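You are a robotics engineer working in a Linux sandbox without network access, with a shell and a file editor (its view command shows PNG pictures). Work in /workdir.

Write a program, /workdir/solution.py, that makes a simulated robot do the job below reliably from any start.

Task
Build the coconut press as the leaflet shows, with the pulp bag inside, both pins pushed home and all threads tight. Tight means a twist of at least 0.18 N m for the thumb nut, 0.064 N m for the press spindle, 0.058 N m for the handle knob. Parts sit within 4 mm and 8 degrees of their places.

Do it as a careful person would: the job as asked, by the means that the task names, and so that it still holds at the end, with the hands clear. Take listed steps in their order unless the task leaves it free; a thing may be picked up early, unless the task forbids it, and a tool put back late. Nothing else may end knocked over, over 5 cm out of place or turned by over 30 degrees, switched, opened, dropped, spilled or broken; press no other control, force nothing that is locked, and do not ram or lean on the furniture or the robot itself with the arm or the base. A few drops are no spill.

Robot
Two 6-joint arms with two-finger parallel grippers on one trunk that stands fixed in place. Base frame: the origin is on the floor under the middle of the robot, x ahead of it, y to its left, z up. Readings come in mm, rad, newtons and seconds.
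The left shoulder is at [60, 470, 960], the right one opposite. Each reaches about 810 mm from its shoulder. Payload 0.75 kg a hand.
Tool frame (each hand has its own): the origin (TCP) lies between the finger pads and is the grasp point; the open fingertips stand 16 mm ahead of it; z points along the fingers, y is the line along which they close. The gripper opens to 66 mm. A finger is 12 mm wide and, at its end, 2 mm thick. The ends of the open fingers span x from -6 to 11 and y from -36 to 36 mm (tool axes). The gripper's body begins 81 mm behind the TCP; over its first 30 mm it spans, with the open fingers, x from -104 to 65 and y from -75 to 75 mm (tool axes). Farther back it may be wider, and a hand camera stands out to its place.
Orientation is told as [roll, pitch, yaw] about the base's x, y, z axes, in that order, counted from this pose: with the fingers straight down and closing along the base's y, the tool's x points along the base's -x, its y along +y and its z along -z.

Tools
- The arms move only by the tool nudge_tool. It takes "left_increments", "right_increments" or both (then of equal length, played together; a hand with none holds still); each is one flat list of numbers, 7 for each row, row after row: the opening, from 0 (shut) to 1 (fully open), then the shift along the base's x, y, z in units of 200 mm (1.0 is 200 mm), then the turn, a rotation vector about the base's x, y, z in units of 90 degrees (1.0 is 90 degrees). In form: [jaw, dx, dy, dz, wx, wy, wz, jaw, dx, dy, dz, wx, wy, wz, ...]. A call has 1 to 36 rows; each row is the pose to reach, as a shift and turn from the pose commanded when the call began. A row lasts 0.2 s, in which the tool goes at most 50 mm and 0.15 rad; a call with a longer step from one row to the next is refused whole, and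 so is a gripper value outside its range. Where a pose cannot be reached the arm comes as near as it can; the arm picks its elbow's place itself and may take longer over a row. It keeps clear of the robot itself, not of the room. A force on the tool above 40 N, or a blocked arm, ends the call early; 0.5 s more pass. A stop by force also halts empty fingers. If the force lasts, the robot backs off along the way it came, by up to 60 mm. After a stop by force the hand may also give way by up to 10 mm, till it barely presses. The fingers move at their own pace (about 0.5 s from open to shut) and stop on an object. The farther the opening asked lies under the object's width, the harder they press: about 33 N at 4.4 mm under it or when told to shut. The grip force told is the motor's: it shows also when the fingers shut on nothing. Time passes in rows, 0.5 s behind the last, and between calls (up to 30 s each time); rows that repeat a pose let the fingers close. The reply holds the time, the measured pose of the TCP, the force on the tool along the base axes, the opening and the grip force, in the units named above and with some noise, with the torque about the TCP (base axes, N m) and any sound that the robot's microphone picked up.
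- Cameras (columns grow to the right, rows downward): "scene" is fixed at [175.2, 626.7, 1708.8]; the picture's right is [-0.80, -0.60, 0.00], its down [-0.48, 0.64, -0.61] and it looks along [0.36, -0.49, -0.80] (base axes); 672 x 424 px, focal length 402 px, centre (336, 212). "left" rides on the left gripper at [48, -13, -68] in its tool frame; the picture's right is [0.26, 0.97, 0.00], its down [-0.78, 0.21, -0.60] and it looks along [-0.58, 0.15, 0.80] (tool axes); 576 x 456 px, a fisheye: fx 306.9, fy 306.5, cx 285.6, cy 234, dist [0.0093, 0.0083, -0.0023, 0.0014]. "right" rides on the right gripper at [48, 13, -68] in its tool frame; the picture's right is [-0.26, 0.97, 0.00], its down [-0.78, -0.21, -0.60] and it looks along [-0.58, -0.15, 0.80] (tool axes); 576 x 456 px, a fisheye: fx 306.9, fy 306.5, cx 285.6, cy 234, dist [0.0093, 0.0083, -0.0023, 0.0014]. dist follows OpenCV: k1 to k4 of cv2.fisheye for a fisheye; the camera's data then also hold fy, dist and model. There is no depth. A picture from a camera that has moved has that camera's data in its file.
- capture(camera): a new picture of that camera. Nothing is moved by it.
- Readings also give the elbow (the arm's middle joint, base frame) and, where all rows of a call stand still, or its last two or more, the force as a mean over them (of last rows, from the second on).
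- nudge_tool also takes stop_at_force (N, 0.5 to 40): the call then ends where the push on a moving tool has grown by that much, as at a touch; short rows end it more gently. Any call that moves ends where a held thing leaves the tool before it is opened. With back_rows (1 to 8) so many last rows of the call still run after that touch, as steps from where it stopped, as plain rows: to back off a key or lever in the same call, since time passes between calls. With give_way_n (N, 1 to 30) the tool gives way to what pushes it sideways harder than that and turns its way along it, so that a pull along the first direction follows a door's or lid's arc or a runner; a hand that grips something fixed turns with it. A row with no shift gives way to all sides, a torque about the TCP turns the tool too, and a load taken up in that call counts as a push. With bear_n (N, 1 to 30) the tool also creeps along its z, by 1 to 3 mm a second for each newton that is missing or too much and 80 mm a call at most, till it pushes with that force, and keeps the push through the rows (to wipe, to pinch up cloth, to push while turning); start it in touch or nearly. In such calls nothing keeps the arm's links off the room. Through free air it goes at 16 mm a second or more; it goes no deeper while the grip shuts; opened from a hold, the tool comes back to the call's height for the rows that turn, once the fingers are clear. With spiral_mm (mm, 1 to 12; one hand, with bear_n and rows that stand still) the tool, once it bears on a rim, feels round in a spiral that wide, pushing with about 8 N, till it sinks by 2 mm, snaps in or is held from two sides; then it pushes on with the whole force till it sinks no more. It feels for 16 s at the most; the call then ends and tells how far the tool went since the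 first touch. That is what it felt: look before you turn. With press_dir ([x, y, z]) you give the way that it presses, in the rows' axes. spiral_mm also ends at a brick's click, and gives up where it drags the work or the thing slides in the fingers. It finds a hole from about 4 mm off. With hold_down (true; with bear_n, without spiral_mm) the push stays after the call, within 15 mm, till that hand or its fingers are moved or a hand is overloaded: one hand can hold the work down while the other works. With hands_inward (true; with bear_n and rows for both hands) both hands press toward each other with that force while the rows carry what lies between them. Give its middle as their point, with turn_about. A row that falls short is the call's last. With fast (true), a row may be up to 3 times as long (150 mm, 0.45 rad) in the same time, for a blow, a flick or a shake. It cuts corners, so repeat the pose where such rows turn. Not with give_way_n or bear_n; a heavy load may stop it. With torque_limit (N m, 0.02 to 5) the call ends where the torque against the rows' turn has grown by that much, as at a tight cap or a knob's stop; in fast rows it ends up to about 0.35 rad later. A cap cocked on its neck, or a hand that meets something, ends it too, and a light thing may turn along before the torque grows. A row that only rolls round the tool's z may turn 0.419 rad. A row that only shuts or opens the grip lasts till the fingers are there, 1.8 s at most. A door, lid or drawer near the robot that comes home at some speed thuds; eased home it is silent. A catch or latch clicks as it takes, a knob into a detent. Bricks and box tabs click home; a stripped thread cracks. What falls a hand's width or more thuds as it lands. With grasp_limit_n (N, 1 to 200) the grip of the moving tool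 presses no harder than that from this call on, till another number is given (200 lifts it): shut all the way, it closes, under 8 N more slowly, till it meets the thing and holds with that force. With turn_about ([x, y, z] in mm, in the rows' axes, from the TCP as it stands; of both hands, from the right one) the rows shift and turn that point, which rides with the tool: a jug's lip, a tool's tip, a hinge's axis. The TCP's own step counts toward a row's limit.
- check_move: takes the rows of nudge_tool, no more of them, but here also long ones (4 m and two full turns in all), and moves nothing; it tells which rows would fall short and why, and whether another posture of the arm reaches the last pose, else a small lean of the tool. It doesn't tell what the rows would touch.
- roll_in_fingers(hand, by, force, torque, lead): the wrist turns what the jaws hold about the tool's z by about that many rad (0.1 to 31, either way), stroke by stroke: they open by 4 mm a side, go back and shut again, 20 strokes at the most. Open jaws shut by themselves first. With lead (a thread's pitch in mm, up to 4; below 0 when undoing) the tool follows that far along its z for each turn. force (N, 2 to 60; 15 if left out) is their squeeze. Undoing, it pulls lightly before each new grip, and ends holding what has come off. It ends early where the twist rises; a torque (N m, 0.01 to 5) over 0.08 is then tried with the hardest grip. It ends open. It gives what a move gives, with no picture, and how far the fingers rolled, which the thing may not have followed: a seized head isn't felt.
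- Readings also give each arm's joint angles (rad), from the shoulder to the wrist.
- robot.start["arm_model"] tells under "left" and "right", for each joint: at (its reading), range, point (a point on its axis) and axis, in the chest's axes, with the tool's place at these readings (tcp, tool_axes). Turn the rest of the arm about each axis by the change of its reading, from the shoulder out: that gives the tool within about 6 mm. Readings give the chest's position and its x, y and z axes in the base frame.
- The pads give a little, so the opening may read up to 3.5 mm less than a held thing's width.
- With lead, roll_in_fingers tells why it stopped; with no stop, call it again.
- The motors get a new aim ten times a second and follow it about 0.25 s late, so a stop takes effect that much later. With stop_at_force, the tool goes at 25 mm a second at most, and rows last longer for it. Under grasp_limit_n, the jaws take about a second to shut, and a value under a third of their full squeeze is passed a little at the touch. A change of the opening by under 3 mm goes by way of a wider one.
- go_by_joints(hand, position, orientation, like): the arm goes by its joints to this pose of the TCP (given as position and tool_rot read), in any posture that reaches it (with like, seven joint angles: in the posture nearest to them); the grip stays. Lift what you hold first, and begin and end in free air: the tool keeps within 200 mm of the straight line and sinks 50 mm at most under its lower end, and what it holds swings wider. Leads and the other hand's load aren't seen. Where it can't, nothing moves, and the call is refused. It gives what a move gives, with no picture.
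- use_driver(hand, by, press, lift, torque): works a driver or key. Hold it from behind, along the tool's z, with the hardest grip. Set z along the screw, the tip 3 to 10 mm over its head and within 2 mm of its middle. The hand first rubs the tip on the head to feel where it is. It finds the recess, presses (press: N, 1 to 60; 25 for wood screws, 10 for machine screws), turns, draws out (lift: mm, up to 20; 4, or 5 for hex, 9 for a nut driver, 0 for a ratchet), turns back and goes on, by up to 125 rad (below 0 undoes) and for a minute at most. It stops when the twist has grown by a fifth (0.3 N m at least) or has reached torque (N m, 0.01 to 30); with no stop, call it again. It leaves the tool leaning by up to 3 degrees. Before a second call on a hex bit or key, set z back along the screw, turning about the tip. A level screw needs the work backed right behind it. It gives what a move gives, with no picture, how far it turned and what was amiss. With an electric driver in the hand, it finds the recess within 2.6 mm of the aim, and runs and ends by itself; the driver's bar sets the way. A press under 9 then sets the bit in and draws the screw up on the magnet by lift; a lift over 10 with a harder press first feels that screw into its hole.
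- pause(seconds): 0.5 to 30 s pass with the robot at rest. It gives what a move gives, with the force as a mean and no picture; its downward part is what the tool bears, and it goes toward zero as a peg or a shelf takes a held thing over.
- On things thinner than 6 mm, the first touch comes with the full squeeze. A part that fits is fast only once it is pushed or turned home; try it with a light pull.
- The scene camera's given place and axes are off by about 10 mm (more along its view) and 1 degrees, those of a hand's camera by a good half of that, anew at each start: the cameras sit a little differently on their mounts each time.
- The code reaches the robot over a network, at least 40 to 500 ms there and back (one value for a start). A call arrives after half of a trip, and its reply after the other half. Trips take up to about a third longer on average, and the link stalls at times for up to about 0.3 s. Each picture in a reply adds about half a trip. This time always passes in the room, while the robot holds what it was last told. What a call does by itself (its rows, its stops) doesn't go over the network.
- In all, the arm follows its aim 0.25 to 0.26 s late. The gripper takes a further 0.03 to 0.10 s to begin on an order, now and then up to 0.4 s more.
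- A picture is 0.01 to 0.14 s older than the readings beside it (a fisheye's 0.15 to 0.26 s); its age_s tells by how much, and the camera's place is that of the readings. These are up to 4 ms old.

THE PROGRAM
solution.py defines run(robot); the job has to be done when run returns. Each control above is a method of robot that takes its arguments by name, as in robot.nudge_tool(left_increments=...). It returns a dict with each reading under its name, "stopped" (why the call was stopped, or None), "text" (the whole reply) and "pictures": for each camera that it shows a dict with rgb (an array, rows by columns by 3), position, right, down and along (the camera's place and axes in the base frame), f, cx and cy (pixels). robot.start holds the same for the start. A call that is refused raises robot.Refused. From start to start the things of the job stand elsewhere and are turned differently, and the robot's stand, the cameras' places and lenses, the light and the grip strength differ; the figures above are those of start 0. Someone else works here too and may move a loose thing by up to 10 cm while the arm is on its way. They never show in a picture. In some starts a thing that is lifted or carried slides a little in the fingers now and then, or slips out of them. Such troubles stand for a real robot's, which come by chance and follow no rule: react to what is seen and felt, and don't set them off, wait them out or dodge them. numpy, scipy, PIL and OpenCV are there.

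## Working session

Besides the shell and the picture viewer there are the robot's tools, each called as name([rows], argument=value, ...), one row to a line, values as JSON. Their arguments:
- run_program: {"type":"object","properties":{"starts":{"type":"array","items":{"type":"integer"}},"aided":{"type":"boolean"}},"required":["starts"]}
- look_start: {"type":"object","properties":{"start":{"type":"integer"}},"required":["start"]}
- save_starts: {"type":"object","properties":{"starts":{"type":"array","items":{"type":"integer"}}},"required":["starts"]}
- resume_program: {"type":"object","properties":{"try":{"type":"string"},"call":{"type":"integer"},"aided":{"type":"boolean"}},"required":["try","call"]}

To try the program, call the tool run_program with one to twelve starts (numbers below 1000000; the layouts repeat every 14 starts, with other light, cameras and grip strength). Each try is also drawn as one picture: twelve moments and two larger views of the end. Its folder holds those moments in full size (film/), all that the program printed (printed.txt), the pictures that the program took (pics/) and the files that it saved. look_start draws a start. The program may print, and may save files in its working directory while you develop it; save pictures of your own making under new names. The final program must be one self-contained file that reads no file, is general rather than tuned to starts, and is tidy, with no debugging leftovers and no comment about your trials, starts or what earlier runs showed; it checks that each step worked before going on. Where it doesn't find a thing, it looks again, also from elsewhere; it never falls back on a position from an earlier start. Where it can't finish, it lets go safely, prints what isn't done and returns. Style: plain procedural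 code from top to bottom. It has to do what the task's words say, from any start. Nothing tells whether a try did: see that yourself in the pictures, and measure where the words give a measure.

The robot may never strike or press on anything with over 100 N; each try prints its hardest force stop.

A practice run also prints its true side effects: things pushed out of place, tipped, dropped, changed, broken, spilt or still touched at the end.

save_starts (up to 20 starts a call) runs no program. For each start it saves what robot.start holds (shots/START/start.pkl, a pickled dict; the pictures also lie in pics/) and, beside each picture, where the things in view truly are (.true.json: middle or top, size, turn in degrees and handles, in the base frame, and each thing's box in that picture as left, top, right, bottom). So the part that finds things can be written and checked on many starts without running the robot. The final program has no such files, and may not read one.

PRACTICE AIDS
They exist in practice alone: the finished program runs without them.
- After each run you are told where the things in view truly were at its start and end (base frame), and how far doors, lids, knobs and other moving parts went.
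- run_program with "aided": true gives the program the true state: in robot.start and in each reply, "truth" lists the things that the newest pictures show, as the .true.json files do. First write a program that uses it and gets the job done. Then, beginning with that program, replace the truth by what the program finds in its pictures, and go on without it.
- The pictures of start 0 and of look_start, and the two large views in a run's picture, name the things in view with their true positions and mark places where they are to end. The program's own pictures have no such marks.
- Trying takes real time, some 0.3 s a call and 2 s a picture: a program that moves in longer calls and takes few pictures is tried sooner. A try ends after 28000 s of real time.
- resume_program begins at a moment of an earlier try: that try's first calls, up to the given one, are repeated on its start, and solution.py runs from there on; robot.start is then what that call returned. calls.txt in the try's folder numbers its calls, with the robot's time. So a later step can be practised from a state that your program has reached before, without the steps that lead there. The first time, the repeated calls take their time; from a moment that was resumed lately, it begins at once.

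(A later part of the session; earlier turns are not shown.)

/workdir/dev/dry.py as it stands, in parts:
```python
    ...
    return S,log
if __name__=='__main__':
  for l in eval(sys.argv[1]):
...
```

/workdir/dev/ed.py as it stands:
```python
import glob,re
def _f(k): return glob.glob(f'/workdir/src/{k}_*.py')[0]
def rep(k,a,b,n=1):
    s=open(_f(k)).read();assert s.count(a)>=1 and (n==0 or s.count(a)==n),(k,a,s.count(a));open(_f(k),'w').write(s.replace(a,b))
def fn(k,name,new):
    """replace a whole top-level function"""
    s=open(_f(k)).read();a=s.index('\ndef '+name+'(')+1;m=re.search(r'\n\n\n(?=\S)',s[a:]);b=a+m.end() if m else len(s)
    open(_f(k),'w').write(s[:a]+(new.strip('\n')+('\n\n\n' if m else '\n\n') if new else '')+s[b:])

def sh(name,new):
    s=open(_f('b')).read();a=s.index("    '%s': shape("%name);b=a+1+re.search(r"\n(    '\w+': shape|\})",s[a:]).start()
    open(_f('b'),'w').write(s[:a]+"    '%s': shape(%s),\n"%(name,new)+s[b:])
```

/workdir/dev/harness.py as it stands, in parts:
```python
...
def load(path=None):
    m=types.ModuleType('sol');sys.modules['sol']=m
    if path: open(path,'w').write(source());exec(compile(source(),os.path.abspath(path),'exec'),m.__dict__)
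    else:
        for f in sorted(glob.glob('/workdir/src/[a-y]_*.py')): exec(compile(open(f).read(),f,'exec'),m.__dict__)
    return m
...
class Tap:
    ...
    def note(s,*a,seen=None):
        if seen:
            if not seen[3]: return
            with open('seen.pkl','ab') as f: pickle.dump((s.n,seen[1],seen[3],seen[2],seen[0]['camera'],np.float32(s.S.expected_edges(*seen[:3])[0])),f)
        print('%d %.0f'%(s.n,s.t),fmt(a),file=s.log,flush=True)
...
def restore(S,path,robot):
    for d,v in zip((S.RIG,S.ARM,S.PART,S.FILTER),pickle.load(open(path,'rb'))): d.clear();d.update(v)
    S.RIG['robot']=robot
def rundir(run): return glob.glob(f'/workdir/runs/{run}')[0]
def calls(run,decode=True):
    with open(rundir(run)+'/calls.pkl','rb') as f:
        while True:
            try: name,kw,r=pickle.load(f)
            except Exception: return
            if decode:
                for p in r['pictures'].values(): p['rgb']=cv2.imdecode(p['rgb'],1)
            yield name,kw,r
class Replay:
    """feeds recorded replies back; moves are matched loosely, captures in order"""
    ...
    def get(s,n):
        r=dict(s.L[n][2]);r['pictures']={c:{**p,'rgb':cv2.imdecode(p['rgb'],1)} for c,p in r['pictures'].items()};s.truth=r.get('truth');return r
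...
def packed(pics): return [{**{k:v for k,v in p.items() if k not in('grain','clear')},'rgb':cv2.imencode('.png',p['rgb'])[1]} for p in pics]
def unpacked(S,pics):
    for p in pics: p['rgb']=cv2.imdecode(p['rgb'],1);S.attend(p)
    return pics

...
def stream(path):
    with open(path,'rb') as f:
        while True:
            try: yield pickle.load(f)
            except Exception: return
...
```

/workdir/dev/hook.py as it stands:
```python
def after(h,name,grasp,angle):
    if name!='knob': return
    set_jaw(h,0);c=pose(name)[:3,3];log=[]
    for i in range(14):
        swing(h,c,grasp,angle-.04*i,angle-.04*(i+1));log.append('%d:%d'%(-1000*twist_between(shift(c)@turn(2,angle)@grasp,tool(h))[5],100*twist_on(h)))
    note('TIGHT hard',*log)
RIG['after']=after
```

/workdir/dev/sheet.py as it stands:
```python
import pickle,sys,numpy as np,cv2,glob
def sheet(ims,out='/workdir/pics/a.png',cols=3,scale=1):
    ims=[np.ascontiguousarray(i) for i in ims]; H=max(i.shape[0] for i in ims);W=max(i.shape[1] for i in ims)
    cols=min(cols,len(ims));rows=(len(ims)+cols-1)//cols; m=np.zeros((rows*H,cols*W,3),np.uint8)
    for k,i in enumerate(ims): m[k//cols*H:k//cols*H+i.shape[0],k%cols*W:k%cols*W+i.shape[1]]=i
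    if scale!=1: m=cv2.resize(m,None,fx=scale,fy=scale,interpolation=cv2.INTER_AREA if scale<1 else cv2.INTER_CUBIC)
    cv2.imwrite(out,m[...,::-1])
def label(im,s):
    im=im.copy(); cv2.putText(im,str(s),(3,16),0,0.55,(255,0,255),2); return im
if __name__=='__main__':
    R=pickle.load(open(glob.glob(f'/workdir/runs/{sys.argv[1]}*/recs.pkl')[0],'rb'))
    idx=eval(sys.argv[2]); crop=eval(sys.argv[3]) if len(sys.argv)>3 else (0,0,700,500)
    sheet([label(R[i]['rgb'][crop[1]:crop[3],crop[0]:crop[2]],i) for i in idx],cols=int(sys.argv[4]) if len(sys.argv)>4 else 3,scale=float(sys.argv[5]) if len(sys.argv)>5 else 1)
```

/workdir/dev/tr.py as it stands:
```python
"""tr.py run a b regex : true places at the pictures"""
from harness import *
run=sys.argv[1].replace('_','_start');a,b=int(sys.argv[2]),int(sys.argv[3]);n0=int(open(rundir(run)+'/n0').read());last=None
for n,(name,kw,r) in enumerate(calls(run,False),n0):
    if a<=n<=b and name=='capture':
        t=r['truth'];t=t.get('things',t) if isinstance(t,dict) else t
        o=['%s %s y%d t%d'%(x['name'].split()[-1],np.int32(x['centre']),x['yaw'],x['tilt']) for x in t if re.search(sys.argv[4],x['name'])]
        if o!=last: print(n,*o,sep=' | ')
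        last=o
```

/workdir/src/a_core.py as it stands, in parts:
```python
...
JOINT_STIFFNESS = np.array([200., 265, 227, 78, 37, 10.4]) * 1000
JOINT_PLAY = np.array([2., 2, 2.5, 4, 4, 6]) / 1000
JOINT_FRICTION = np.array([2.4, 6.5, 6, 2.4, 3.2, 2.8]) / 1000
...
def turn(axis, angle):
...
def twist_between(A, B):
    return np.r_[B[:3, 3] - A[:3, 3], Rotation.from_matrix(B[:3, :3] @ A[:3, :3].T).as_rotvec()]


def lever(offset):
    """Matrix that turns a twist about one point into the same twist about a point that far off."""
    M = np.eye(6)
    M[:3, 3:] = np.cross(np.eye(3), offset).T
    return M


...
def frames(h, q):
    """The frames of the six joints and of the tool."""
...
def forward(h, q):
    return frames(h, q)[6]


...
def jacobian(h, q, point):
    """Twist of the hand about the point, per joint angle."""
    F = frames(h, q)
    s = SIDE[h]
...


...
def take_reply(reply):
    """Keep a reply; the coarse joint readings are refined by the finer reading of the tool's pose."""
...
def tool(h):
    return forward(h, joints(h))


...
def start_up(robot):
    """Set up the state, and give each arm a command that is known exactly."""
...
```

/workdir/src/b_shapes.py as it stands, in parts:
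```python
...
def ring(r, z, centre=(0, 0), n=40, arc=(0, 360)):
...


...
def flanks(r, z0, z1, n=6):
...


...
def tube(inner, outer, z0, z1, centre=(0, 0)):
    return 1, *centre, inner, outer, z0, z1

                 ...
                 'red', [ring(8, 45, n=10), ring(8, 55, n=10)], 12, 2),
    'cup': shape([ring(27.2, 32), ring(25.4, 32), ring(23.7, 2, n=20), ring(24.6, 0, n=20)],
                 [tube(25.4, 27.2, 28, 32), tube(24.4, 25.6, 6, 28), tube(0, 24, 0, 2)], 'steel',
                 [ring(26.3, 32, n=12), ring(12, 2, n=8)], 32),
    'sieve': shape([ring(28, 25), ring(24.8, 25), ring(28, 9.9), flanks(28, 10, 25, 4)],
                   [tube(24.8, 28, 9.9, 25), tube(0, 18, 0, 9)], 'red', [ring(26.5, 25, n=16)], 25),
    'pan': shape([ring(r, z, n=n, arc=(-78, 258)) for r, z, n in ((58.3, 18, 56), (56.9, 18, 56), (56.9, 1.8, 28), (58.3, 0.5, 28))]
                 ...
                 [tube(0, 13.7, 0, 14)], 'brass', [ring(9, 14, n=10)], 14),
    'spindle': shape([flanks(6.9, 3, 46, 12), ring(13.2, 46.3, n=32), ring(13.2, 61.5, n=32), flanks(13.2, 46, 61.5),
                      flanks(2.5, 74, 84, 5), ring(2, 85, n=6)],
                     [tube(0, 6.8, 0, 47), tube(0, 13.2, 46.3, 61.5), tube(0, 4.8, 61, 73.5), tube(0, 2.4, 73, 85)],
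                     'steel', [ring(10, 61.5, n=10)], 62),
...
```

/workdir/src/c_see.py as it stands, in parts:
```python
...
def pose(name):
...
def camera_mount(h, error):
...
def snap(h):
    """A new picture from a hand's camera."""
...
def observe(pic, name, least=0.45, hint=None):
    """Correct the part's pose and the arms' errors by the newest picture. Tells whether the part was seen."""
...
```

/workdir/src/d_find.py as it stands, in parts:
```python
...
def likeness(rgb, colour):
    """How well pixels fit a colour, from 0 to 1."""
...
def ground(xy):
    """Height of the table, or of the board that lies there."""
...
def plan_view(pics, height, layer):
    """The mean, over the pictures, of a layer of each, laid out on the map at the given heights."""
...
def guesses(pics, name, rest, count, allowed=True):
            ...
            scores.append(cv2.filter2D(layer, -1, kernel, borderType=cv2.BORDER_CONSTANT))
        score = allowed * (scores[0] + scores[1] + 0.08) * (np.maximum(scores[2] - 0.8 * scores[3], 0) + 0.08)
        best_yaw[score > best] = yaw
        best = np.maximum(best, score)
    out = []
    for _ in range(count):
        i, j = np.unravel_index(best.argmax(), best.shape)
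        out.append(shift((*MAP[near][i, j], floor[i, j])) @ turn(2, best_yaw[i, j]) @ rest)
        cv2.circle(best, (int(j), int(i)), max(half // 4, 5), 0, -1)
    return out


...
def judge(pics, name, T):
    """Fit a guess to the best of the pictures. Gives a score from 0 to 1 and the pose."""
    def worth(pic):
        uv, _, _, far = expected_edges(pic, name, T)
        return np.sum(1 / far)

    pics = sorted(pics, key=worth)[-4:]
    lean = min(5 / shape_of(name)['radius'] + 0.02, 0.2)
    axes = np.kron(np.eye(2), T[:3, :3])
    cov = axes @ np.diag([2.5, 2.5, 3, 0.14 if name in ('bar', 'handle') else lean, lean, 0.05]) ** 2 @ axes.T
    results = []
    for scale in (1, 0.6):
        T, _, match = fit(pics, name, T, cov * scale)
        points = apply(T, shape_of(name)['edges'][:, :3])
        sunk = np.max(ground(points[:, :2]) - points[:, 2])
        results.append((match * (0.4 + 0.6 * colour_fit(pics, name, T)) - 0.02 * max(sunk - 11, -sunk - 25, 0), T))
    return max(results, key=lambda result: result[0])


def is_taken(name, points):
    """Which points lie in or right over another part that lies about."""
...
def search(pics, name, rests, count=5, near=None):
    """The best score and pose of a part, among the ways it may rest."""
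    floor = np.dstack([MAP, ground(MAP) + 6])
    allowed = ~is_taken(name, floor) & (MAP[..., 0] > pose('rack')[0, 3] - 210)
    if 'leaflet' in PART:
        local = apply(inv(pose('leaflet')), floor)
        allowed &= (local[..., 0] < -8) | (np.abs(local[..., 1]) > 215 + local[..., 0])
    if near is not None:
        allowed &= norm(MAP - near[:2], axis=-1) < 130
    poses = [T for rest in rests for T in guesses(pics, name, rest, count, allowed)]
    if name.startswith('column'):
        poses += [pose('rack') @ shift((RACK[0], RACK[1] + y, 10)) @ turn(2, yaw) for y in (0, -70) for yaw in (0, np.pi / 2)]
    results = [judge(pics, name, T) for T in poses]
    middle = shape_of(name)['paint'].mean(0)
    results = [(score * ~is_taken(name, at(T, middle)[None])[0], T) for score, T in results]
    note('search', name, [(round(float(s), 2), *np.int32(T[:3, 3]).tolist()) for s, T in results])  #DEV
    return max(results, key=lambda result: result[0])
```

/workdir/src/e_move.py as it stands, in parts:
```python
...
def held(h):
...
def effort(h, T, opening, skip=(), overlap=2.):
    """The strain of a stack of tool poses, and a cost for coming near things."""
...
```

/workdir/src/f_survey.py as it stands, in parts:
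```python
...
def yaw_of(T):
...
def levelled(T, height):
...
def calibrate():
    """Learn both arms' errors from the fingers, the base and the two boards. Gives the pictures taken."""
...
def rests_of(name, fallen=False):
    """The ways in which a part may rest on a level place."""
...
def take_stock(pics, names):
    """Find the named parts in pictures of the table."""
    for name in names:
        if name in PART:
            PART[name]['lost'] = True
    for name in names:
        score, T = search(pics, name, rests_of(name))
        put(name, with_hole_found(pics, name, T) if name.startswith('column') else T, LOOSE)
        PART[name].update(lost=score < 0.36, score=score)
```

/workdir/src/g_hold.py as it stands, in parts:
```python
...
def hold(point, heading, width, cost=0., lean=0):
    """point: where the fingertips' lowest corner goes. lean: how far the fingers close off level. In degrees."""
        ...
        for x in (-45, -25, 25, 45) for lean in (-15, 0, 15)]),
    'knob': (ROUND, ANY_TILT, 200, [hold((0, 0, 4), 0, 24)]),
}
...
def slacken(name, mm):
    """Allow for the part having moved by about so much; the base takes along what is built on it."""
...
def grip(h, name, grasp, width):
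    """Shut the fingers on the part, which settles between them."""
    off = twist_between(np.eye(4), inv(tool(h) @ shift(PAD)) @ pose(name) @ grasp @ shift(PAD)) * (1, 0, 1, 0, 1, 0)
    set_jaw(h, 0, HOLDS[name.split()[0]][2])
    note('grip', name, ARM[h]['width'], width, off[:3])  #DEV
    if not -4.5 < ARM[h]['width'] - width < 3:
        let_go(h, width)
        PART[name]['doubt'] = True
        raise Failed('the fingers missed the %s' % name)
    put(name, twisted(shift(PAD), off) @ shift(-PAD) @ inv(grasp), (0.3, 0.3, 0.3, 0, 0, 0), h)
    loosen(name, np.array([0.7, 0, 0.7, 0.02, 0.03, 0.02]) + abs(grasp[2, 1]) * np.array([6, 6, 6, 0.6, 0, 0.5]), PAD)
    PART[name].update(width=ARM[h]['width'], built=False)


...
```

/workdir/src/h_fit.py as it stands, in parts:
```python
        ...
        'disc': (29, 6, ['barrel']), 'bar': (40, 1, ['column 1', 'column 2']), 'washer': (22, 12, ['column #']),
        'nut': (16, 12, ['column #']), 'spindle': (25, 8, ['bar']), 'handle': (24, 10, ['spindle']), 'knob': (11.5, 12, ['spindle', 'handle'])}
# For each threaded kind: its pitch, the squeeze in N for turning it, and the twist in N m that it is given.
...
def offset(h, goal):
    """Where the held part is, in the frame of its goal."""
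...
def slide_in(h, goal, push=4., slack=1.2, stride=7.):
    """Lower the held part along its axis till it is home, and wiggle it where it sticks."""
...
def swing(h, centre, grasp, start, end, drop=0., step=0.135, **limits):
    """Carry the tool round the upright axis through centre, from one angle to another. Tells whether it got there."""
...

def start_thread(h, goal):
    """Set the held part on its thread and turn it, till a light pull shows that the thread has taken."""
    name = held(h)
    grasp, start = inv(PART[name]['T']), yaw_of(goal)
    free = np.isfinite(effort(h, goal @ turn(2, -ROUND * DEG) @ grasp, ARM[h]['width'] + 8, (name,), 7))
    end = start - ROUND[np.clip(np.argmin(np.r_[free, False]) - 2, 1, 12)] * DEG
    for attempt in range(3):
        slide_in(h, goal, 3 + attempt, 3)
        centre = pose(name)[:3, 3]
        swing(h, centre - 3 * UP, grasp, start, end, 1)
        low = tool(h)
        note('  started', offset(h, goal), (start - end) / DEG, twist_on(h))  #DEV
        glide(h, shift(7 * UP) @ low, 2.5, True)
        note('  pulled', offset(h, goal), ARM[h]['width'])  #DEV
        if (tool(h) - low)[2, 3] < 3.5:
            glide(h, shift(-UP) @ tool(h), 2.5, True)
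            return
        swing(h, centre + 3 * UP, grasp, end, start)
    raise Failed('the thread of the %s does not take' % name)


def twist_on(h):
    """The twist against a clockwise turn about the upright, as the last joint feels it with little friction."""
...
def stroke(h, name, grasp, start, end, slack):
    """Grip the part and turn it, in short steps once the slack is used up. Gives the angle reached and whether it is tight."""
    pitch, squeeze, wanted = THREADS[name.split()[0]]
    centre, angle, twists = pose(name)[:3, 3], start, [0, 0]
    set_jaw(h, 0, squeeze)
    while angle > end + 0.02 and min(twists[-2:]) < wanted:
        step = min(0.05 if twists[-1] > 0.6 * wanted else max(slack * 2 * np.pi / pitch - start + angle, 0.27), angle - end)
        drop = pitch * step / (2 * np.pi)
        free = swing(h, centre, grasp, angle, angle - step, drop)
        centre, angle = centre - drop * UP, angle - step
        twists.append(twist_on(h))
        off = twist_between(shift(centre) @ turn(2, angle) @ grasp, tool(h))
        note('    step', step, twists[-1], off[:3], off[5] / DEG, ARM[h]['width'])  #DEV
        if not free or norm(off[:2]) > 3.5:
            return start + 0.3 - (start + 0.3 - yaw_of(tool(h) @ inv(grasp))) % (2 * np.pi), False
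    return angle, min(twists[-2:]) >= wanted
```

View /workdir/pics/a.png

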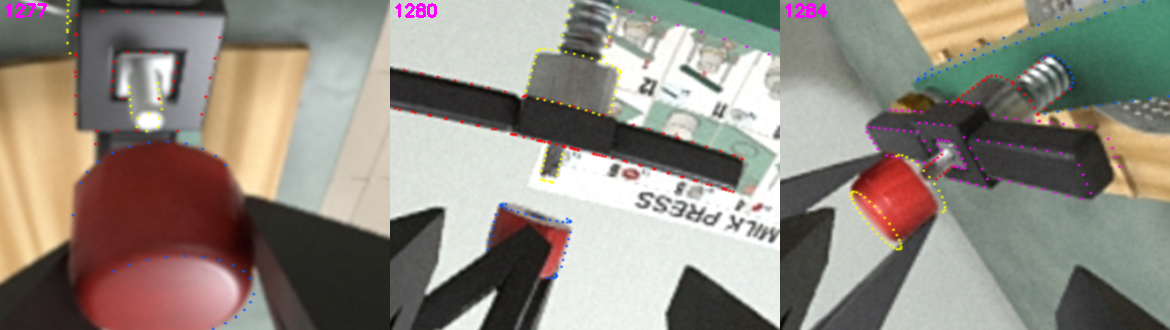

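```bash
cd /workdir/dev; cat ba.py t6.py | cut -c1-260
```

```text
from off import *
import re
def refine(S,kind,expr,L,solids=None,sig=1.,prior=(3,.03),wins=(4,3,2,1.5,1.2,1)):
    """expr: edge list with named numbers like a:12.5 (first use gives the start value); L: (pic,T)"""
    P={k:float(v) for k,v in re.findall(r'(\w+):(-?[\d.]+)',expr)};expr=re.sub(r'(\w+):(-?[\d.]+)',r'\1',expr);keys=list(P);p0=np.array([P[k] for k in keys]);p=p0.copy()
    ev=lambda e,p:eval(e,{**S.__dict__,**dict(zip(keys,p))});form=S.SHAPES[kind];Ts=[x[1] for x in L];keep={}
    orig=S.in_sight
    def spy(pic,name,T,local):
        if 'fixed' in keep: pts=S.apply(T,local);return pts,S.pixels(pic,pts),keep['seen']
        r=orig(pic,name,T,local);keep['seen']=r[2];return r
    S.in_sight=spy
    for w in wins:
        E=np.vstack(ev(expr,p));D=[np.vstack(ev(expr,p+.01*d)) for d in np.eye(len(p))];H=np.eye(len(p))/sig**2;g=H@(p0-p);ms=[]
        if solids: form['solids']=np.array(ev(solids,p),float)
        for i,(pic,T0) in enumerate(L):
            form['edges']=E;keep.pop('fixed',0);uv,nr,sl,far=S.expected_edges(pic,kind,Ts[i]);keep['fixed']=1
            if len(uv)<15: continue
            B=[]
            for d in D: form['edges']=d;B.append(((S.expected_edges(pic,kind,Ts[i])[0]-uv)*nr).sum(1)/.01)
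            A=np.c_[np.einsum('na,nak->nk',nr,sl),np.transpose(B)];o,c=S.edge_offsets(pic,uv,nr,w);wt=.15*c/((.6*w)**2+o*o)
            M=A.T@(A*wt[:,None]);b=A.T@(wt*o);pr=np.diag(1/np.repeat(prior,3)**2.);M[:6,:6]+=pr;b[:6]+=pr@S.twist_between(Ts[i],T0);K=S.inv(M[:6,:6])
            H+=M[6:,6:]-M[6:,:6]@K@M[:6,6:];g+=b[6:]-M[6:,:6]@K@b[:6];ms.append((i,K@b[:6],K@M[:6,6:],np.mean(np.minimum(2*c,1)*(abs(o)<1))))
        dp=np.linalg.solve(H,g);p=p+dp
        for i,a,b,_ in ms: Ts[i]=S.twisted(Ts[i],a-b@dp)
    S.in_sight=orig;form['edges']=np.vstack(ev(expr,p))
    print(kind,len(ms),'m%.2f'%np.mean([m[3] for m in ms]),' '.join('%s=%.1f%s'%(k,v,'?' if s>.3 else '') for k,v,s in zip(keys,p,np.sqrt(np.diag(S.inv(H))))));return Ts
from ba import *
S=load();sv(S,0);S.PART.clear();C,D=pickle.load(open('cd.pkl','rb'))
L=[(p,T@S.shift((0,0,2))) for p,T in C['base']+D['base']]
Ts=refine(S,'base','''[oblong(px:110.5,py:97.5,z,n=(16,16))+(0,0,0,0,0,0,r) for z in(b:1.5,8.5) for r in(-1.5,1.5)]+[ring(ro:62.3,top:69.5,(0,my:33),48,(-72,252)),ring(ri:59.8,top,(0,my),48,(-72,252)),ring(ri,fl:62,(0,my),24,(-72,252)),ring(ro,lo:54,(0,my),24)
 ring(fr:50,10,(0,my),24),ring(sr:40,sz:20,(0,my),24),ring(co:28.3,cz:12.5,(0,cy:-63),24),ring(ci:25.8,cz,(0,cy),24)]+[e for c in((-95,my),(95,my)) for e in(oblong(sh:14.8,sh,st:60,c,(7,7)),oblong(sh,sh,10,c,(5,5)),oblong(hh:7.6,hh,st,c),uprights(sh,sh,10,st,c
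 '[box(px+1.4,py+1.4,b,8.5),box(px,py,b-1.5,10),tube(0,ro,lo,fl,(0,my)),tube(ri,ro,fl-1,top,(0,my)),tube(0,sr,0,58,(0,my))]+[box(sh,sh,0,st,(x,my)) for x in(-95,95)]',wins=(2.5,2,1.5,1.5,1.2,1,1,1))
print(np.mean([T[2,3] for T in Ts[13:]]))
```

```bash
cd /workdir/dev; cat > g1.py <<'EOF'
from harness import *
SETS={5:[('020_start5',542),('022_start5',576),('023_start5',607),('024_start5',745),('025_start5',923),('026_start5',9999)],2:[('020_start2',9999)],6:[('020_start6',9999)],10:[('020_start10',9999)]}
for st in eval(sys.argv[1]):
  S=load();out=[];seg=0;lastb=None
  for run,end in SETS[st]:
    n0=int(open(rundir(run)+'/n0').read());cks=sorted(int(os.path.basename(f)[:-4]) for f in glob.glob(rundir(run)+'/ck/*.pkl'));seen={}
    for s in stream(rundir(run)+'/seen.pkl'): seen.setdefault(s[0],[]).append(s)
    for n,(name,kw,r) in enumerate(calls(run,False),n0):
        if n>end: break
        if name!='capture' or n<cks[0]+1 or len(seen.get(n,[]))>14: continue
        for p in r['pictures'].values(): p['rgb']=cv2.imdecode(p['rgb'],1)
        restore(S,rundir(run)+'/ck/%d.pkl'%max(c for c in cks if c<=n),types.SimpleNamespace(capture=lambda camera:r));S.take_reply(r);h=kw['camera'];pic=S.snap(h)
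        b=[(x['centre'],x['yaw']) for x in r.get('truth',[]) if 'base' in x['name']]
        if b and b!=lastb: seg+=1;lastb=b
        obs=[]
        for s in {s[1]:s for s in seen.get(n,[])}.values():
            if s[1] in('rack','board','base','fingers') and s[2]>.6 or (s[1]=='bar' and n>660 and st==5 and s[2]>.6):
                pic['camera']=s[4];T,I,m=S.fit([pic],s[1],s[3],np.diag([1.5]*3+[.008]*3)**2)
                if m>.6: obs.append((s[1]+str(seg)*(s[1][:2]=='ba'),S.inv(s[4])@T,I))
        out.append((n,h,pic['read'],obs))
  pickle.dump((out,S.FILTER['x'][:36]),open(f'g{st}.pkl','wb'))
EOF
cat > g2.py <<'EOF'
from harness import *
S=load()
def feats(h,q):
    F=S.frames(h,q);arms=np.diff([S.jacobian(h,q,F[k][:3,3])[2] for k in(2,3,6)],axis=0,prepend=0)
    g=-(S.SAG*arms).sum(0)*1000;g[3:5]=-arms[2,3:5]/200;g[5]=-S.jacobian(h,q,S.at(F[6],(-100,0,0)))[2,5]/100;g[1:3]/=10
    return dict(g=g,s=np.tanh(g/.06),q=q,sin=np.sin(q),cos=np.cos(q),s2=np.sin(2*q),c2=np.cos(2*q))
def prep(st):
    out,x=pickle.load(open(f'g{st}.pkl','rb'));ref={};D=[]
    for n,h,q,obs in out:
        if not obs: continue
        k=S.HANDS.index(h);e=x[18*k:18*k+12];tool=S.forward(h,q+e[6:]);cam=tool@S.camera_mount(h,e[:6]);rows=[]
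        for name,rel,I in obs:
            T=cam@rel;R=tool if name=='fingers' else ref.setdefault(name,S.levelled(T,740 if name[:3]!='bar' else 899))
            w,V=np.linalg.eigh(S.inv(S.inv(I+1e-9*np.eye(6))+np.diag([.3]*3+[.001]*3)**2));W=(V*np.sqrt(np.maximum(w,0))).T
            rows.append((name,W@S.twist_between(R,T),W@-S.lever(T[:3,3]-cam[:3,3])@np.kron(np.eye(2),tool[:3,:3]),W@-S.jacobian(h,q,T[:3,3])*(name!='fingers'),W))
        D.append((k,feats(h,q+e[6:]),rows))
    return D,list(ref)
def solve(D,names,terms,play,sig=.02):
    m=12+len(terms);N=2*m+6*len(names);sp=np.r_[np.tile(np.r_[4,4,6,[.01]*3,[.03]*6,np.broadcast_to(sig,len(terms))],2),np.concatenate([[9,9,.01+3*(n[:3]=='bar'),1e-4,1e-4,.05] for n in names])];B=[]
    for k,f,rows in D:
        A=np.zeros((6*len(rows),N));J=np.vstack([r[3] for r in rows]);A[:,k*m:k*m+12]=np.c_[np.vstack([r[2] for r in rows]),J]
        for i,(t,j) in enumerate(terms): A[:,k*m+12+i]=J[:,j]*f[t][j]
        for i,r in enumerate(rows):
            if r[0]!='fingers': c=2*m+6*names.index(r[0]);A[6*i:6*i+6,c:c+6]=r[4]
        C=np.linalg.cholesky(np.eye(len(A))+(J*play**2)@J.T);B.append((np.linalg.solve(C,A*sp),np.linalg.solve(C,np.concatenate([r[1] for r in rows])),2*np.log(np.diag(C)).sum()))
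    w=np.ones(len(B))
    for _ in range(4):
        H=np.eye(N)+sum(u*A.T@A for u,(A,r,_) in zip(w,B));p=np.linalg.solve(H,sum(u*A.T@r for u,(A,r,_) in zip(w,B)));e=np.array([((r-A@p)**2).sum() for A,r,_ in B]);w=1/(1+e/20)
    return (20*np.log(1+e/20)).sum()+p@p+sum(b[2] for b in B)+np.linalg.slogdet(H)[1],(p*sp)[:2*m].reshape(2,m)[:,12:]*1000
if __name__=='__main__':
  P=[prep(s) for s in(5,2,6,10)];base=np.array([solve(*p,[],S.JOINT_PLAY)[0] for p in P]);print(base,[len(p[0]) for p in P])
  for j in range(6):
    for ts in ('g','s','q','sin cos','s2 c2'):
        R=[solve(*p,[(t,j) for t in ts.split()],S.JOINT_PLAY) for p in P];d=np.array([r[0] for r in R])-base
        if d.sum()<-12: print(j+1,ts,np.int32(d),np.int32(np.vstack([r[1] for r in R]).T.round()).tolist())
EOF
(python g1.py "[5]" & python g1.py "[2,6,10]"; wait) 2>&1 | tail; python g2.py
```

```text
                  ~~~~~^^^^^^^^^^^^^^^^^^^^^
KeyError: 'left_joint angles'
Traceback (most recent call last):
  File "/workdir/dev/g1.py", line 12, in <module>
    restore(S,rundir(run)+'/ck/%d.pkl'%max(c for c in cks if c<=n),types.SimpleNamespace(capture=lambda camera:r));S.take_reply(r);h=kw['camera'];pic=S.snap(h)
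                                                                                                                   ~~~~~~~~~~~~^^^
  File "/workdir/src/a_core.py", line 143, in take_reply
    q = np.delete(reply[h + '_joint angles'], 2)
                  ~~~~~^^^^^^^^^^^^^^^^^^^^^
KeyError: 'left_joint angles'Traceback (most recent call last):
  File "/workdir/dev/g2.py", line 31, in <module>
    P=[prep(s) for s in(5,2,6,10)];base=np.array([solve(*p,[],S.JOINT_PLAY)[0] for p in P]);print(base,[len(p[0]) for p in P])
       ~~~~^^^
  File "/workdir/dev/g2.py", line 8, in prep
    out,x=pickle.load(open(f'g{st}.pkl','rb'));ref={};D=[]
                      ~~~~^^^^^^^^^^^^^^^^^^^
FileNotFoundError: [Errno 2] No such file or directory: 'g5.pkl'
```

```bash
cd /workdir/dev; sed -i "s/        if n>end: break/        if n>end: break\n        if 'left_width' in r: lr=r/; s/S.take_reply(r);h=/S.take_reply(lr);h=/" g1.py; (python g1.py "[5]" & python g1.py "[2,6,10]"; wait) 2>&1 | tail -3; python g2.py 2>&1 | tail -32
```

```text
[4751.2 2430.9 1149.1  346.2] [210, 104, 76, 16]
```

```bash
cd /workdir/dev; cat > g3.py <<'EOF'
from g2 import *
P=[prep(s) for s in(5,2,6,10)];f=lambda terms,play:np.array([solve(*p,terms,play)[0] for p in P]);base=f([],S.JOINT_PLAY)
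for j in range(6):
    print(j+1,[(ts,int((f([(t,j) for t in ts.split()],S.JOINT_PLAY)-base).sum())) for ts in ('g','s','q')],[int((f([],S.JOINT_PLAY*np.where(np.arange(6)==j,k,1))-base).sum()) for k in(.1,.5,2)])
print([int((f([],S.JOINT_PLAY*k)-base).sum()) for k in(.01,.1,.25,.5)])
EOF
python g3.py
```

```text
1 [('g', 0), ('s', 0), ('q', 11)] [-45, -57, 228]
2 [('g', 28), ('s', 2), ('q', 17)] [-120, -92, 246]
3 [('g', 10), ('s', 2), ('q', 27)] [-99, -74, 216]
4 [('g', 22), ('s', 36), ('q', 28)] [-248, -169, 327]
5 [('g', 17), ('s', 35), ('q', 21)] [-195, -148, 317]
6 [('g', 9), ('s', 22), ('q', 41)] [-308, -206, 367]
[-625, -824, -1064, -858]
```

```bash
cd /workdir/dev; cat > g4.py <<'EOF'
"""close pictures of parts, with camera poses from a tight filter over base and boards -> cp.pkl"""
from harness import *
SETS={5:[('020_start5',542),('022_start5',576),('023_start5',607),('024_start5',745),('025_start5',923),('026_start5',9999)],2:[('020_start2',9999)],6:[('020_start6',9999)],10:[('020_start10',9999)]}
for st in eval(sys.argv[1]):
  S=load();S.JOINT_PLAY*=.3;out=[];keep=None
  for run,end in SETS[st]:
    n0=int(open(rundir(run)+'/n0').read());cks=sorted(int(os.path.basename(f)[:-4]) for f in glob.glob(rundir(run)+'/ck/*.pkl'));seen={}
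    for s in stream(rundir(run)+'/seen.pkl'): seen.setdefault(s[0],[]).append(s)
    if keep is None: restore(S,rundir(run)+'/ck/%d.pkl'%cks[0],None);keep=1
    for n,(name,kw,r) in enumerate(calls(run,False),n0):
        if n>end: break
        if 'left_width' in r: S.take_reply(r)
        if name!='capture' or n<cks[0]+1 or len(seen.get(n,[]))>14: continue
        for p in r['pictures'].values(): p['rgb']=cv2.imdecode(p['rgb'],1)
        S.RIG['robot']=types.SimpleNamespace(capture=lambda camera:r);pic=S.snap(kw['camera']);L={s[1]:s for s in seen.get(n,[]) if s[2]>.55}
        for k,s in L.items():
            if k not in('fingers','rack','board','base'): S.PART[k].update(T=pic['camera']@S.inv(s[4])@s[3],lost=False)
        for k in('fingers','rack','board'): S.observe(pic,k,.6)
        if 'base' in L:
            S.slacken('base',.5+S.norm((pic['camera']@S.inv(L['base'][4])@L['base'][3]-S.pose('base'))[:3,3]));S.observe(pic,'base',.6,S.inv(L['base'][4])@L['base'][3])
        for k,s in L.items():
            if k not in('fingers','rack','board','base'): out.append((st,n,k.split()[0],pic['camera']@S.inv(s[4])@s[3],{**packed([pic])[0],'clear':np.packbits(pic['clear'])},{m:p['T'] for m,p in S.PART.items() if not p['lost'] and m!=k}))
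  pickle.dump(out,open(f'cp{st}.pkl','wb'))
EOF
cat > g5.py <<'EOF'
from harness import *
def cases(S,kind):
  for st in(5,2,6,10):
    for st,n,k,T,p,others in pickle.load(open(f'cp{st}.pkl','rb')):
        if k==kind:
            S.PART.clear();S.PART.update({m:dict(T=U,holder=None,lost=False) for m,U in others.items()})
            yield (st,n),{**p,'rgb':cv2.imdecode(p['rgb'],1),'clear':np.unpackbits(p['clear']).reshape(456,576)>0},T
if __name__=='__main__':
  S=load()
  for kind in sys.argv[1:]:
    o=[]
    for id,pic,T in cases(S,kind):
        g=S.ground(T[None,:2,3])[0]
        if abs(T[2,3]-g)<5:
            for _ in range(2): T,I,m=S.fit([pic],kind,S.levelled(T,T[2,3]),np.diag([3,3,3,.003,.003,.02])**2)
            v=T[:3,3]-pic['camera'][:3,3];o.append('%.1f/%d/%d'%(T[2,3]-g,S.norm(v),np.arccos(-v[2]/S.norm(v))/S.DEG))
    print(kind,*o[:12])
EOF
(python g4.py "[5]" & python g4.py "[2,6,10]"; wait) 2>&1 | tail -3; python g5.py cup sieve pan dish barrel bag disc washer nut spindle handle knob
```

```text
cup 4.1/152/15 3.2/129/21 3.6/114/25 4.5/149/25 4.0/126/30 4.6/110/24 4.2/146/25 3.1/123/30
sieve 2.7/153/15 3.0/125/20 0.4/155/22 0.8/126/23 3.7/112/26
pan 2.3/164/24 2.8/140/29 3.0/171/23 2.0/149/29 1.2/150/20 1.4/126/24
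dish 2.4/169/20 2.5/147/25 2.2/166/36 2.8/143/42
barrel 1.5/195/26 1.9/169/29 1.5/204/11 1.9/176/12
bag -2.2/169/23 -2.0/140/27 -1.1/173/16 -1.7/146/20 1.9/130/22 -0.5/165/28 -1.8/168/14 -2.3/141/18
disc 1.3/156/27 1.2/131/32
washer 0.6/126/46 0.5/101/53 0.7/130/25 0.6/105/31
nut 2.0/130/16 2.1/104/22 2.1/93/22 -0.0/123/49 0.7/99/56 0.7/137/6 0.0/109/11 0.4/145/31 0.4/119/37 3.5/109/38 -1.2/109/38
spindle -1.7/171/25 -0.7/141/28
handle -2.4/151/40 -1.4/126/46
knob -5.1/131/33 -4.9/105/38
```

```bash
cd /workdir/dev; python - <<'EOF'
from g5 import *
for n,(name,kw,r) in enumerate(calls('025_start5',False),745):
    if n in(1167,):print([(x['name'],x['size'],x['foot_top_z']) for x in r['truth'] if re.search('nut|spin|knob|hand|sieve',x['name'])])
S=load()
for kind,lo,hi,z in(('spindle',1183,1215,58),('handle',1228,1400,10),('bar',650,806,18),('nut',1024,1024,10)):
    R=[]
    for id,pic,T in cases(S,kind):
        if id[0]==5 and lo<=id[1]<=hi:
            for _ in range(2): T,I,m=S.fit([pic],kind,T,np.diag([2,2,2,.005,.005,.02])**2)
            if m>.55: R.append((pic['camera'][:3,3],S.at(T,(0,0,z))))
    if len(R)<2: continue
    Q=[np.eye(3)-np.outer(p-c,p-c)/((p-c)@(p-c)) for c,p in R];X=np.linalg.solve(sum(Q),sum(q@c for q,(c,p) in zip(Q,R)))
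    print(kind,X,['%.3f/%d/%.1f'%(S.norm(X-c)/S.norm(p-c),S.norm(X-c),S.norm(q@(X-c))) for q,(c,p) in zip(Q,R)][:9])
EOF
python v.py 026_5:1280 z=6 w=390 h=330 r=186 c=256 e=0; cp ../pics/a.png ../pics/b.png;python v.py 026_5:1187,1189 z=2.5 w=390 h=330 r=110 e=0; python -c "
import cv2,numpy as np
a,b=[cv2.imread('../pics/%s.png'%k) for k in 'ab'];cv2.imwrite('../pics/a.png',np.hstack([b[:330,:390],a[:330,:780]]))"
```

```text
[('little sieve', [56.0, 56.0, 25.0], [771.0, 796.0]), ('turning handle', [120.0, 24.0, 12.0], [740.0, 752.0]), ('thumb nut', [27.0, 28.0, 14.0], [922.0, 936.0]), ('thumb nut', [27.0, 28.0, 14.0], [922.0, 936.0]), ('press spindle', [26.0, 26.0, 84.0], [740.0, 825.0]), ('handle knob', [24.0, 24.0, 17.0], [750.0, 767.0])]
spindle [408.4   7.4 952.7] ['0.979/124/0.4', '0.991/141/0.3', '0.992/135/0.3', '0.986/133/0.6', '0.991/144/0.7']
handle [408.5   8.2 965.5] ['0.993/141/0.6', '1.004/112/1.1', '0.996/105/0.7', '0.990/99/1.1', '1.000/110/0.1', '0.998/192/0.7', '0.996/195/1.0', '0.992/195/1.0', '0.991/196/1.0']
```

View /workdir/pics/a.png

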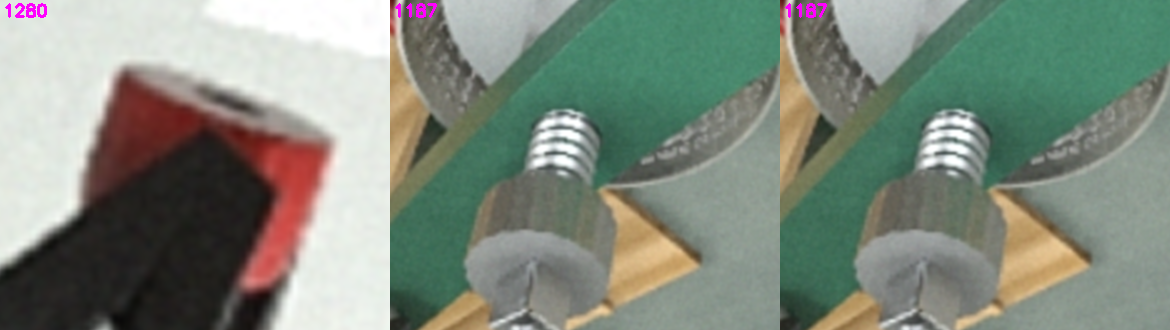

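```bash
cd /workdir/dev; python - <<'EOF'
from ed import *
rep('a',"np.array([2., 2, 2.5, 4, 4, 6]) / 1000","np.array([1., 0.8, 1, 1.5, 1.5, 2]) / 1000")
sh('knob',"""[ring(11.5, 16, n=32), ring(12, 0, n=28), flanks(12, 0, 15)], [tube(0, 12, 0, 14.5), tube(0, 10, 0, 16)],
                  'red', [ring(8, 17, n=10), ring(3, 17, n=4)], 15""")
rep('b',"ring(13.2, 46.3, n=32), ring(13.2, 61.5, n=32), flanks(13.2, 46, 61.5)","ring(13, 46.3, n=32), ring(13, 61.3, n=32), flanks(13, 46, 61.3)")
rep('b',"tube(0, 13.2, 46.3, 61.5)","tube(0, 13, 46.3, 61.3)");rep('b',"ring(2, 85, n=6)","ring(2, 84.5, n=6)");rep('b',"2.4, 73, 85","2.4, 73, 84.5")
rep('b',"ring(27.2, 32), ring(25.4, 32), ring(23.7, 2, n=20), ring(24.6, 0, n=20)","ring(27.5, 32.5), ring(25.8, 32.5), ring(23.9, 2, n=20), ring(24.8, 0, n=20)")
rep('b',"tube(25.4, 27.2, 28, 32)","tube(25.8, 27.3, 28, 32)")
rep('b',"ring(28, 25), ring(24.8, 25), ring(28, 9.9), flanks(28, 10, 25, 4)","ring(28.3, 25.3), ring(25.1, 25.3), ring(28.3, 9.9), flanks(28.3, 10, 25, 4)");rep('b',"tube(24.8, 28, 9.9, 25)","tube(25.1, 28.2, 9.9, 25)")
rep('g',"[hold((0, 0, 4), 0, 24)]","[hold((0, 0, 3), 0, 24)]")
rep('h',"'spindle': (25,","'spindle': (24,");rep('h',"'knob': (11.5,","'knob': (11,")
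EOF
python g5.py cup sieve spindle knob; ./L 020_10 86 90 "search (handle|barrel)"; python tr.py 020_6 337 400 "pan" | head -5;./L 020_6 337 375 "saw pan|slide|grasp" | cut -c1-70 | head -14; python v.py 020_6:348,352
```

```text
cup 2.1/154/15 1.6/131/21 2.1/116/25 2.7/151/25 2.4/127/30 3.2/112/24 2.4/148/25 1.7/125/30
sieve 1.0/155/15 1.6/127/20 -1.3/157/22 -0.5/128/23 2.6/113/26
spindle -0.2/170/25 0.4/140/28
knob -2.2/129/34 -1.5/101/39
86 search barrel [(0.31, 477, 237, 748), (0.18, 357, -116, 742), (0.17, 362, 415, 748), (0.12, 694, 410, 739), (0.02, 327, -129, 736)]
86 search handle [(0.32, 554, -107, 739), (0.28, 526, -109, 735), (0.42, 570, -110, 740), (0.24, 500, -107, 735), (0.33, 480, -109, 737)]
337 grasp pan [('left', 2.1, 5), ('right', inf, 45)]
341 saw pan 0.88 chi 1 [-0. 1.7 -0.1] [1.6 -0.9 0.]
344 saw pan 0.98 chi 0 [-0.2 -0. 0.2] [-0. 0.2 -0.]
350 saw pan 0.59 chi 0 [-0.9 0.6 -0.7] [1.1 1.2 -0.2]
352 saw pan 0.53 chi 0 [-0.1 0. 0.7] [-0.4 0.1 0.]
354 saw pan 0.52 chi 0 [0. 0.2 0.3] [-0. -0. 0.1]
356 saw pan 0.54 chi 0 [-0.1 0.1 0.2] [-0.1 0.1 0.]
367 slide [1. -1.6 7.5] 3.45
368 slide [1.5 -1.8 7.4] 0.53
370 slide [0.8 -1.7 7.4] 0.37
372 slide [0.6 -1.8 7.3] 0.23
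374 slide [0.7 -1.7 7.1] 0.25Traceback (most recent call last):
  File "/workdir/dev/tr.py", line 6, in <module>
    t=r['truth'];t=t.get('things',t) if isinstance(t,dict) else t
      ~^^^^^^^^^
KeyError: 'truth'
```

View /workdir/pics/a.png

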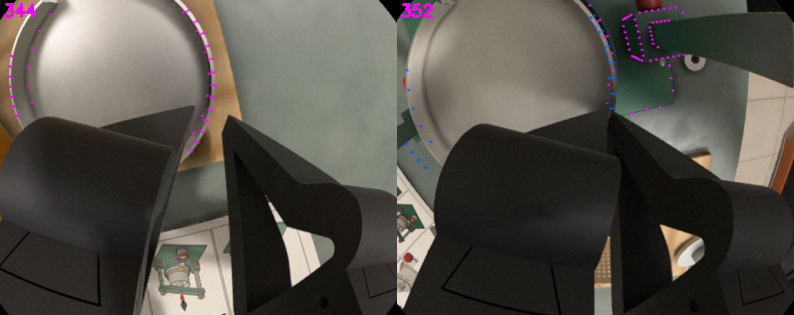

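```bash
cd /workdir/dev; python - <<'EOF'
from g5 import *
S=load()
for kind in('pan','dish','barrel','cup','sieve','disc','bag'):
  last=None;o=[]
  for id,pic,T in cases(S,kind):
    if T[2,3]>770 and last is not None and last<765:
        U=T
        for _ in range(2): U,I,m=S.fit([pic],kind,U,np.diag([3,3,3,.05,.05,.05])**2)
        R=pic['tool'];P=S.at(S.inv(T)@R,S.PAD);o.append('%s m%.2f pad%s rot%s'%(id,m,R[:3,:3].T@(S.at(U,P)-S.at(T,P)),R[:3,:3].T@S.twist_between(T,U)[3:]/S.DEG)+str(R[:3,:3].T@(U-T)[:3,3]))
    last=T[2,3]
  print(kind,*o[:3],sep='\n  ')
EOF
```

```text
pan
  (5, 386) m0.89 pad[ 0.6 -1.1 -0.7] rot[-0.1  1.9  1.4][-0.2 -1.3 -0.5]
  (2, 448) m0.90 pad[-0.6 -1.2 -0.2] rot[-0.4  1.1  0.1][-0.3 -1.1 -0.5]
  (6, 350) m0.89 pad[-1.5  1.1 -2.6] rot[-1.   1.7 -0.1][-1.1  1.4 -1.6]
dish
  (5, 415) m1.00 pad[-0.6 -1.5 -1. ] rot[-0.3  1.  -0.2][-0.1 -1.4 -1.1]
  (2, 478) m0.79 pad[-0.3 -0.8 -1.2] rot[ 0.3 -0.  -0.1][-0.2 -0.9 -0.9]
barrel
  (5, 524) m0.99 pad[-0.  -1.2 -1.3] rot[ 0.3  0.2 -0.1][ 0.2 -1.6 -1.1]
  (2, 515) m0.99 pad[-0.1  1.4  0. ] rot[1.  0.  0.3][ 0.2  0.3 -0.8]
cup
  (5, 94) m0.87 pad[-0.7  0.1  1.6] rot[ 0.1 -0.3 -0. ][-0.8  0.   1.6]
  (5, 332) m0.74 pad[ 0.4 -0.6  1.1] rot[-1.4 -1.4  0.2][-0.2 -0.   1.2]
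  (2, 381) m0.81 pad[-0.6 -0.1  1.3] rot[2.6 0.6 1. ][-0.4 -1.3  1.4]
sieve
  (5, 355) m0.98 pad[-0.6  0.1  1.2] rot[ 0.3 -0.2  0. ][-0.7  0.   1.2]
  (2, 412) m0.98 pad[-0.7  0.1  1.5] rot[-2.2 -1.7 -0.8][-1.2  0.8  1.3]
  (6, 321) m0.88 pad[-0.4 -0.1  1.1] rot[-0.2  0.   0. ][-0.4  0.   1.1]
disc
  (5, 590) m0.89 pad[-0.1 -0.1  0.1] rot[-0.2  0.3  0.1][0.1 0.  0.1]
bag
  (5, 560) m0.60 pad[ 0.   0.1 -0.1] rot[ 0.1 -0.2 -0. ][-0.1  0.  -0.1]
  (2, 98) m0.68 pad[ 0.   0.2 -0.6] rot[ 0.2 -0.3 -0. ][-0.2  0.  -0.6]
  (2, 557) m0.49 pad[-0.3 -0.1  0.4] rot[-0.1  0.9  0.1][0.4 0.  0.1]
```

```bash
cd /workdir/dev; python - <<'EOF'
from ed import *
rep('g',"np.array([0.7, 0, 0.7, 0.02, 0.03, 0.02])","np.array([0.7, 1.3 * (width < 5), 0.7, 0.02, 0.03, 0.02])")
fn('h','start_thread','''
def start_thread(h, goal):
    """Slide the held part onto its thread and give it a first turn."""
    name = held(h)
    grasp, start = inv(PART[name]['T']), yaw_of(goal)
    free = np.isfinite(effort(h, goal @ turn(2, -ROUND * DEG) @ grasp, ARM[h]['width'] + 8, (name,), 7))
    slide_in(h, goal, 4, 2.5)
    swing(h, pose(name)[:3, 3] - 3 * UP, grasp, start, start - ROUND[np.clip(np.argmin(np.r_[free, False]) - 2, 1, 12)] * DEG, 1)
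    note('  started', offset(h, goal), np.argmin(free), twist_on(h))  #DEV
''')
rep('h',"free = swing(h, centre, grasp, angle","free = swing(h, centre - 1.5 * UP, grasp, angle")
rep('d',"max(half // 4, 5)","max(half // 2, 5)")
rep('d','"""The best score and pose of a part, among the ways it may rest."""','"""Scores and poses for a part, among the ways it may rest, the best first."""')
rep('d',"    return max(results, key=lambda result: result[0])\n\n\ndef is_taken","    return max(results, key=lambda result:  result[0])\n\n\ndef is_taken")
rep('d',"return max(results, key=lambda result: result[0])","return sorted(results, key=lambda result: -result[0])");rep('d',"result:  result","result: result")
rep('f',"search(pics, name, rests_of(name))","search(pics, name, rests_of(name))[0]")
EOF
cat > t8.py <<'EOF'
from off import *
S=load();R=Replay(sys.argv[1],S);S.note=lambda *a,**k:0;S.start_up(R);pics=S.calibrate()
pickle.dump((packed(pics),S.ARM,S.PART,S.FILTER),open('cal.pkl','wb'))
EOF
python t8.py 020_start10; python - <<'EOF'
from off import *
S=load();p,A,P,F=pickle.load(open('cal.pkl','rb'));S.ARM.update(A);S.PART.update(P);S.FILTER.update(F);pics=unpacked(S,p)
for n in('handle','barrel'): print([(round(float(s),2),*np.int32(T[:3,3]).tolist()) for s,T in S.search(pics,n,S.rests_of(n),10)])
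a=S.plan_view(pics,752,lambda r:r.astype(np.float32))[100:240,60:330];b=S.plan_view(pics,752,lambda r:255*S.likeness(r,'black')[...,None])[100:240,60:330]
cv2.imwrite('../pics/a.png',cv2.resize(np.hstack([a,b])[...,::-1],None,fx=2,fy=2))
EOF
```

```text
[(0.61, 526, -468, 740), (0.42, 601, -112, 740), (0.32, 677, -208, 742), (0.31, 612, -410, 739), (0.31, 557, -110, 739), (0.28, 448, -109, 738), (0.27, 363, -631, 740), (0.26, 344, -255, 741), (0.18, 518, -110, 734), (0.13, 481, -109, 733)]
[(0.3, 482, 237, 750), (0.26, 725, 271, 740), (0.25, 726, 339, 735), (0.24, 592, 235, 742), (0.23, 788, 254, 738), (0.19, 353, -120, 738), (0.19, 643, 76, 733), (0.17, 697, 405, 739), (0.17, 581, 463, 739), (0.14, 368, 414, 750)][ WARN:0@4.138] global loadsave.cpp:1063 imwrite_ Unsupported depth image for selected encoder is fallbacked to CV_8U.
```

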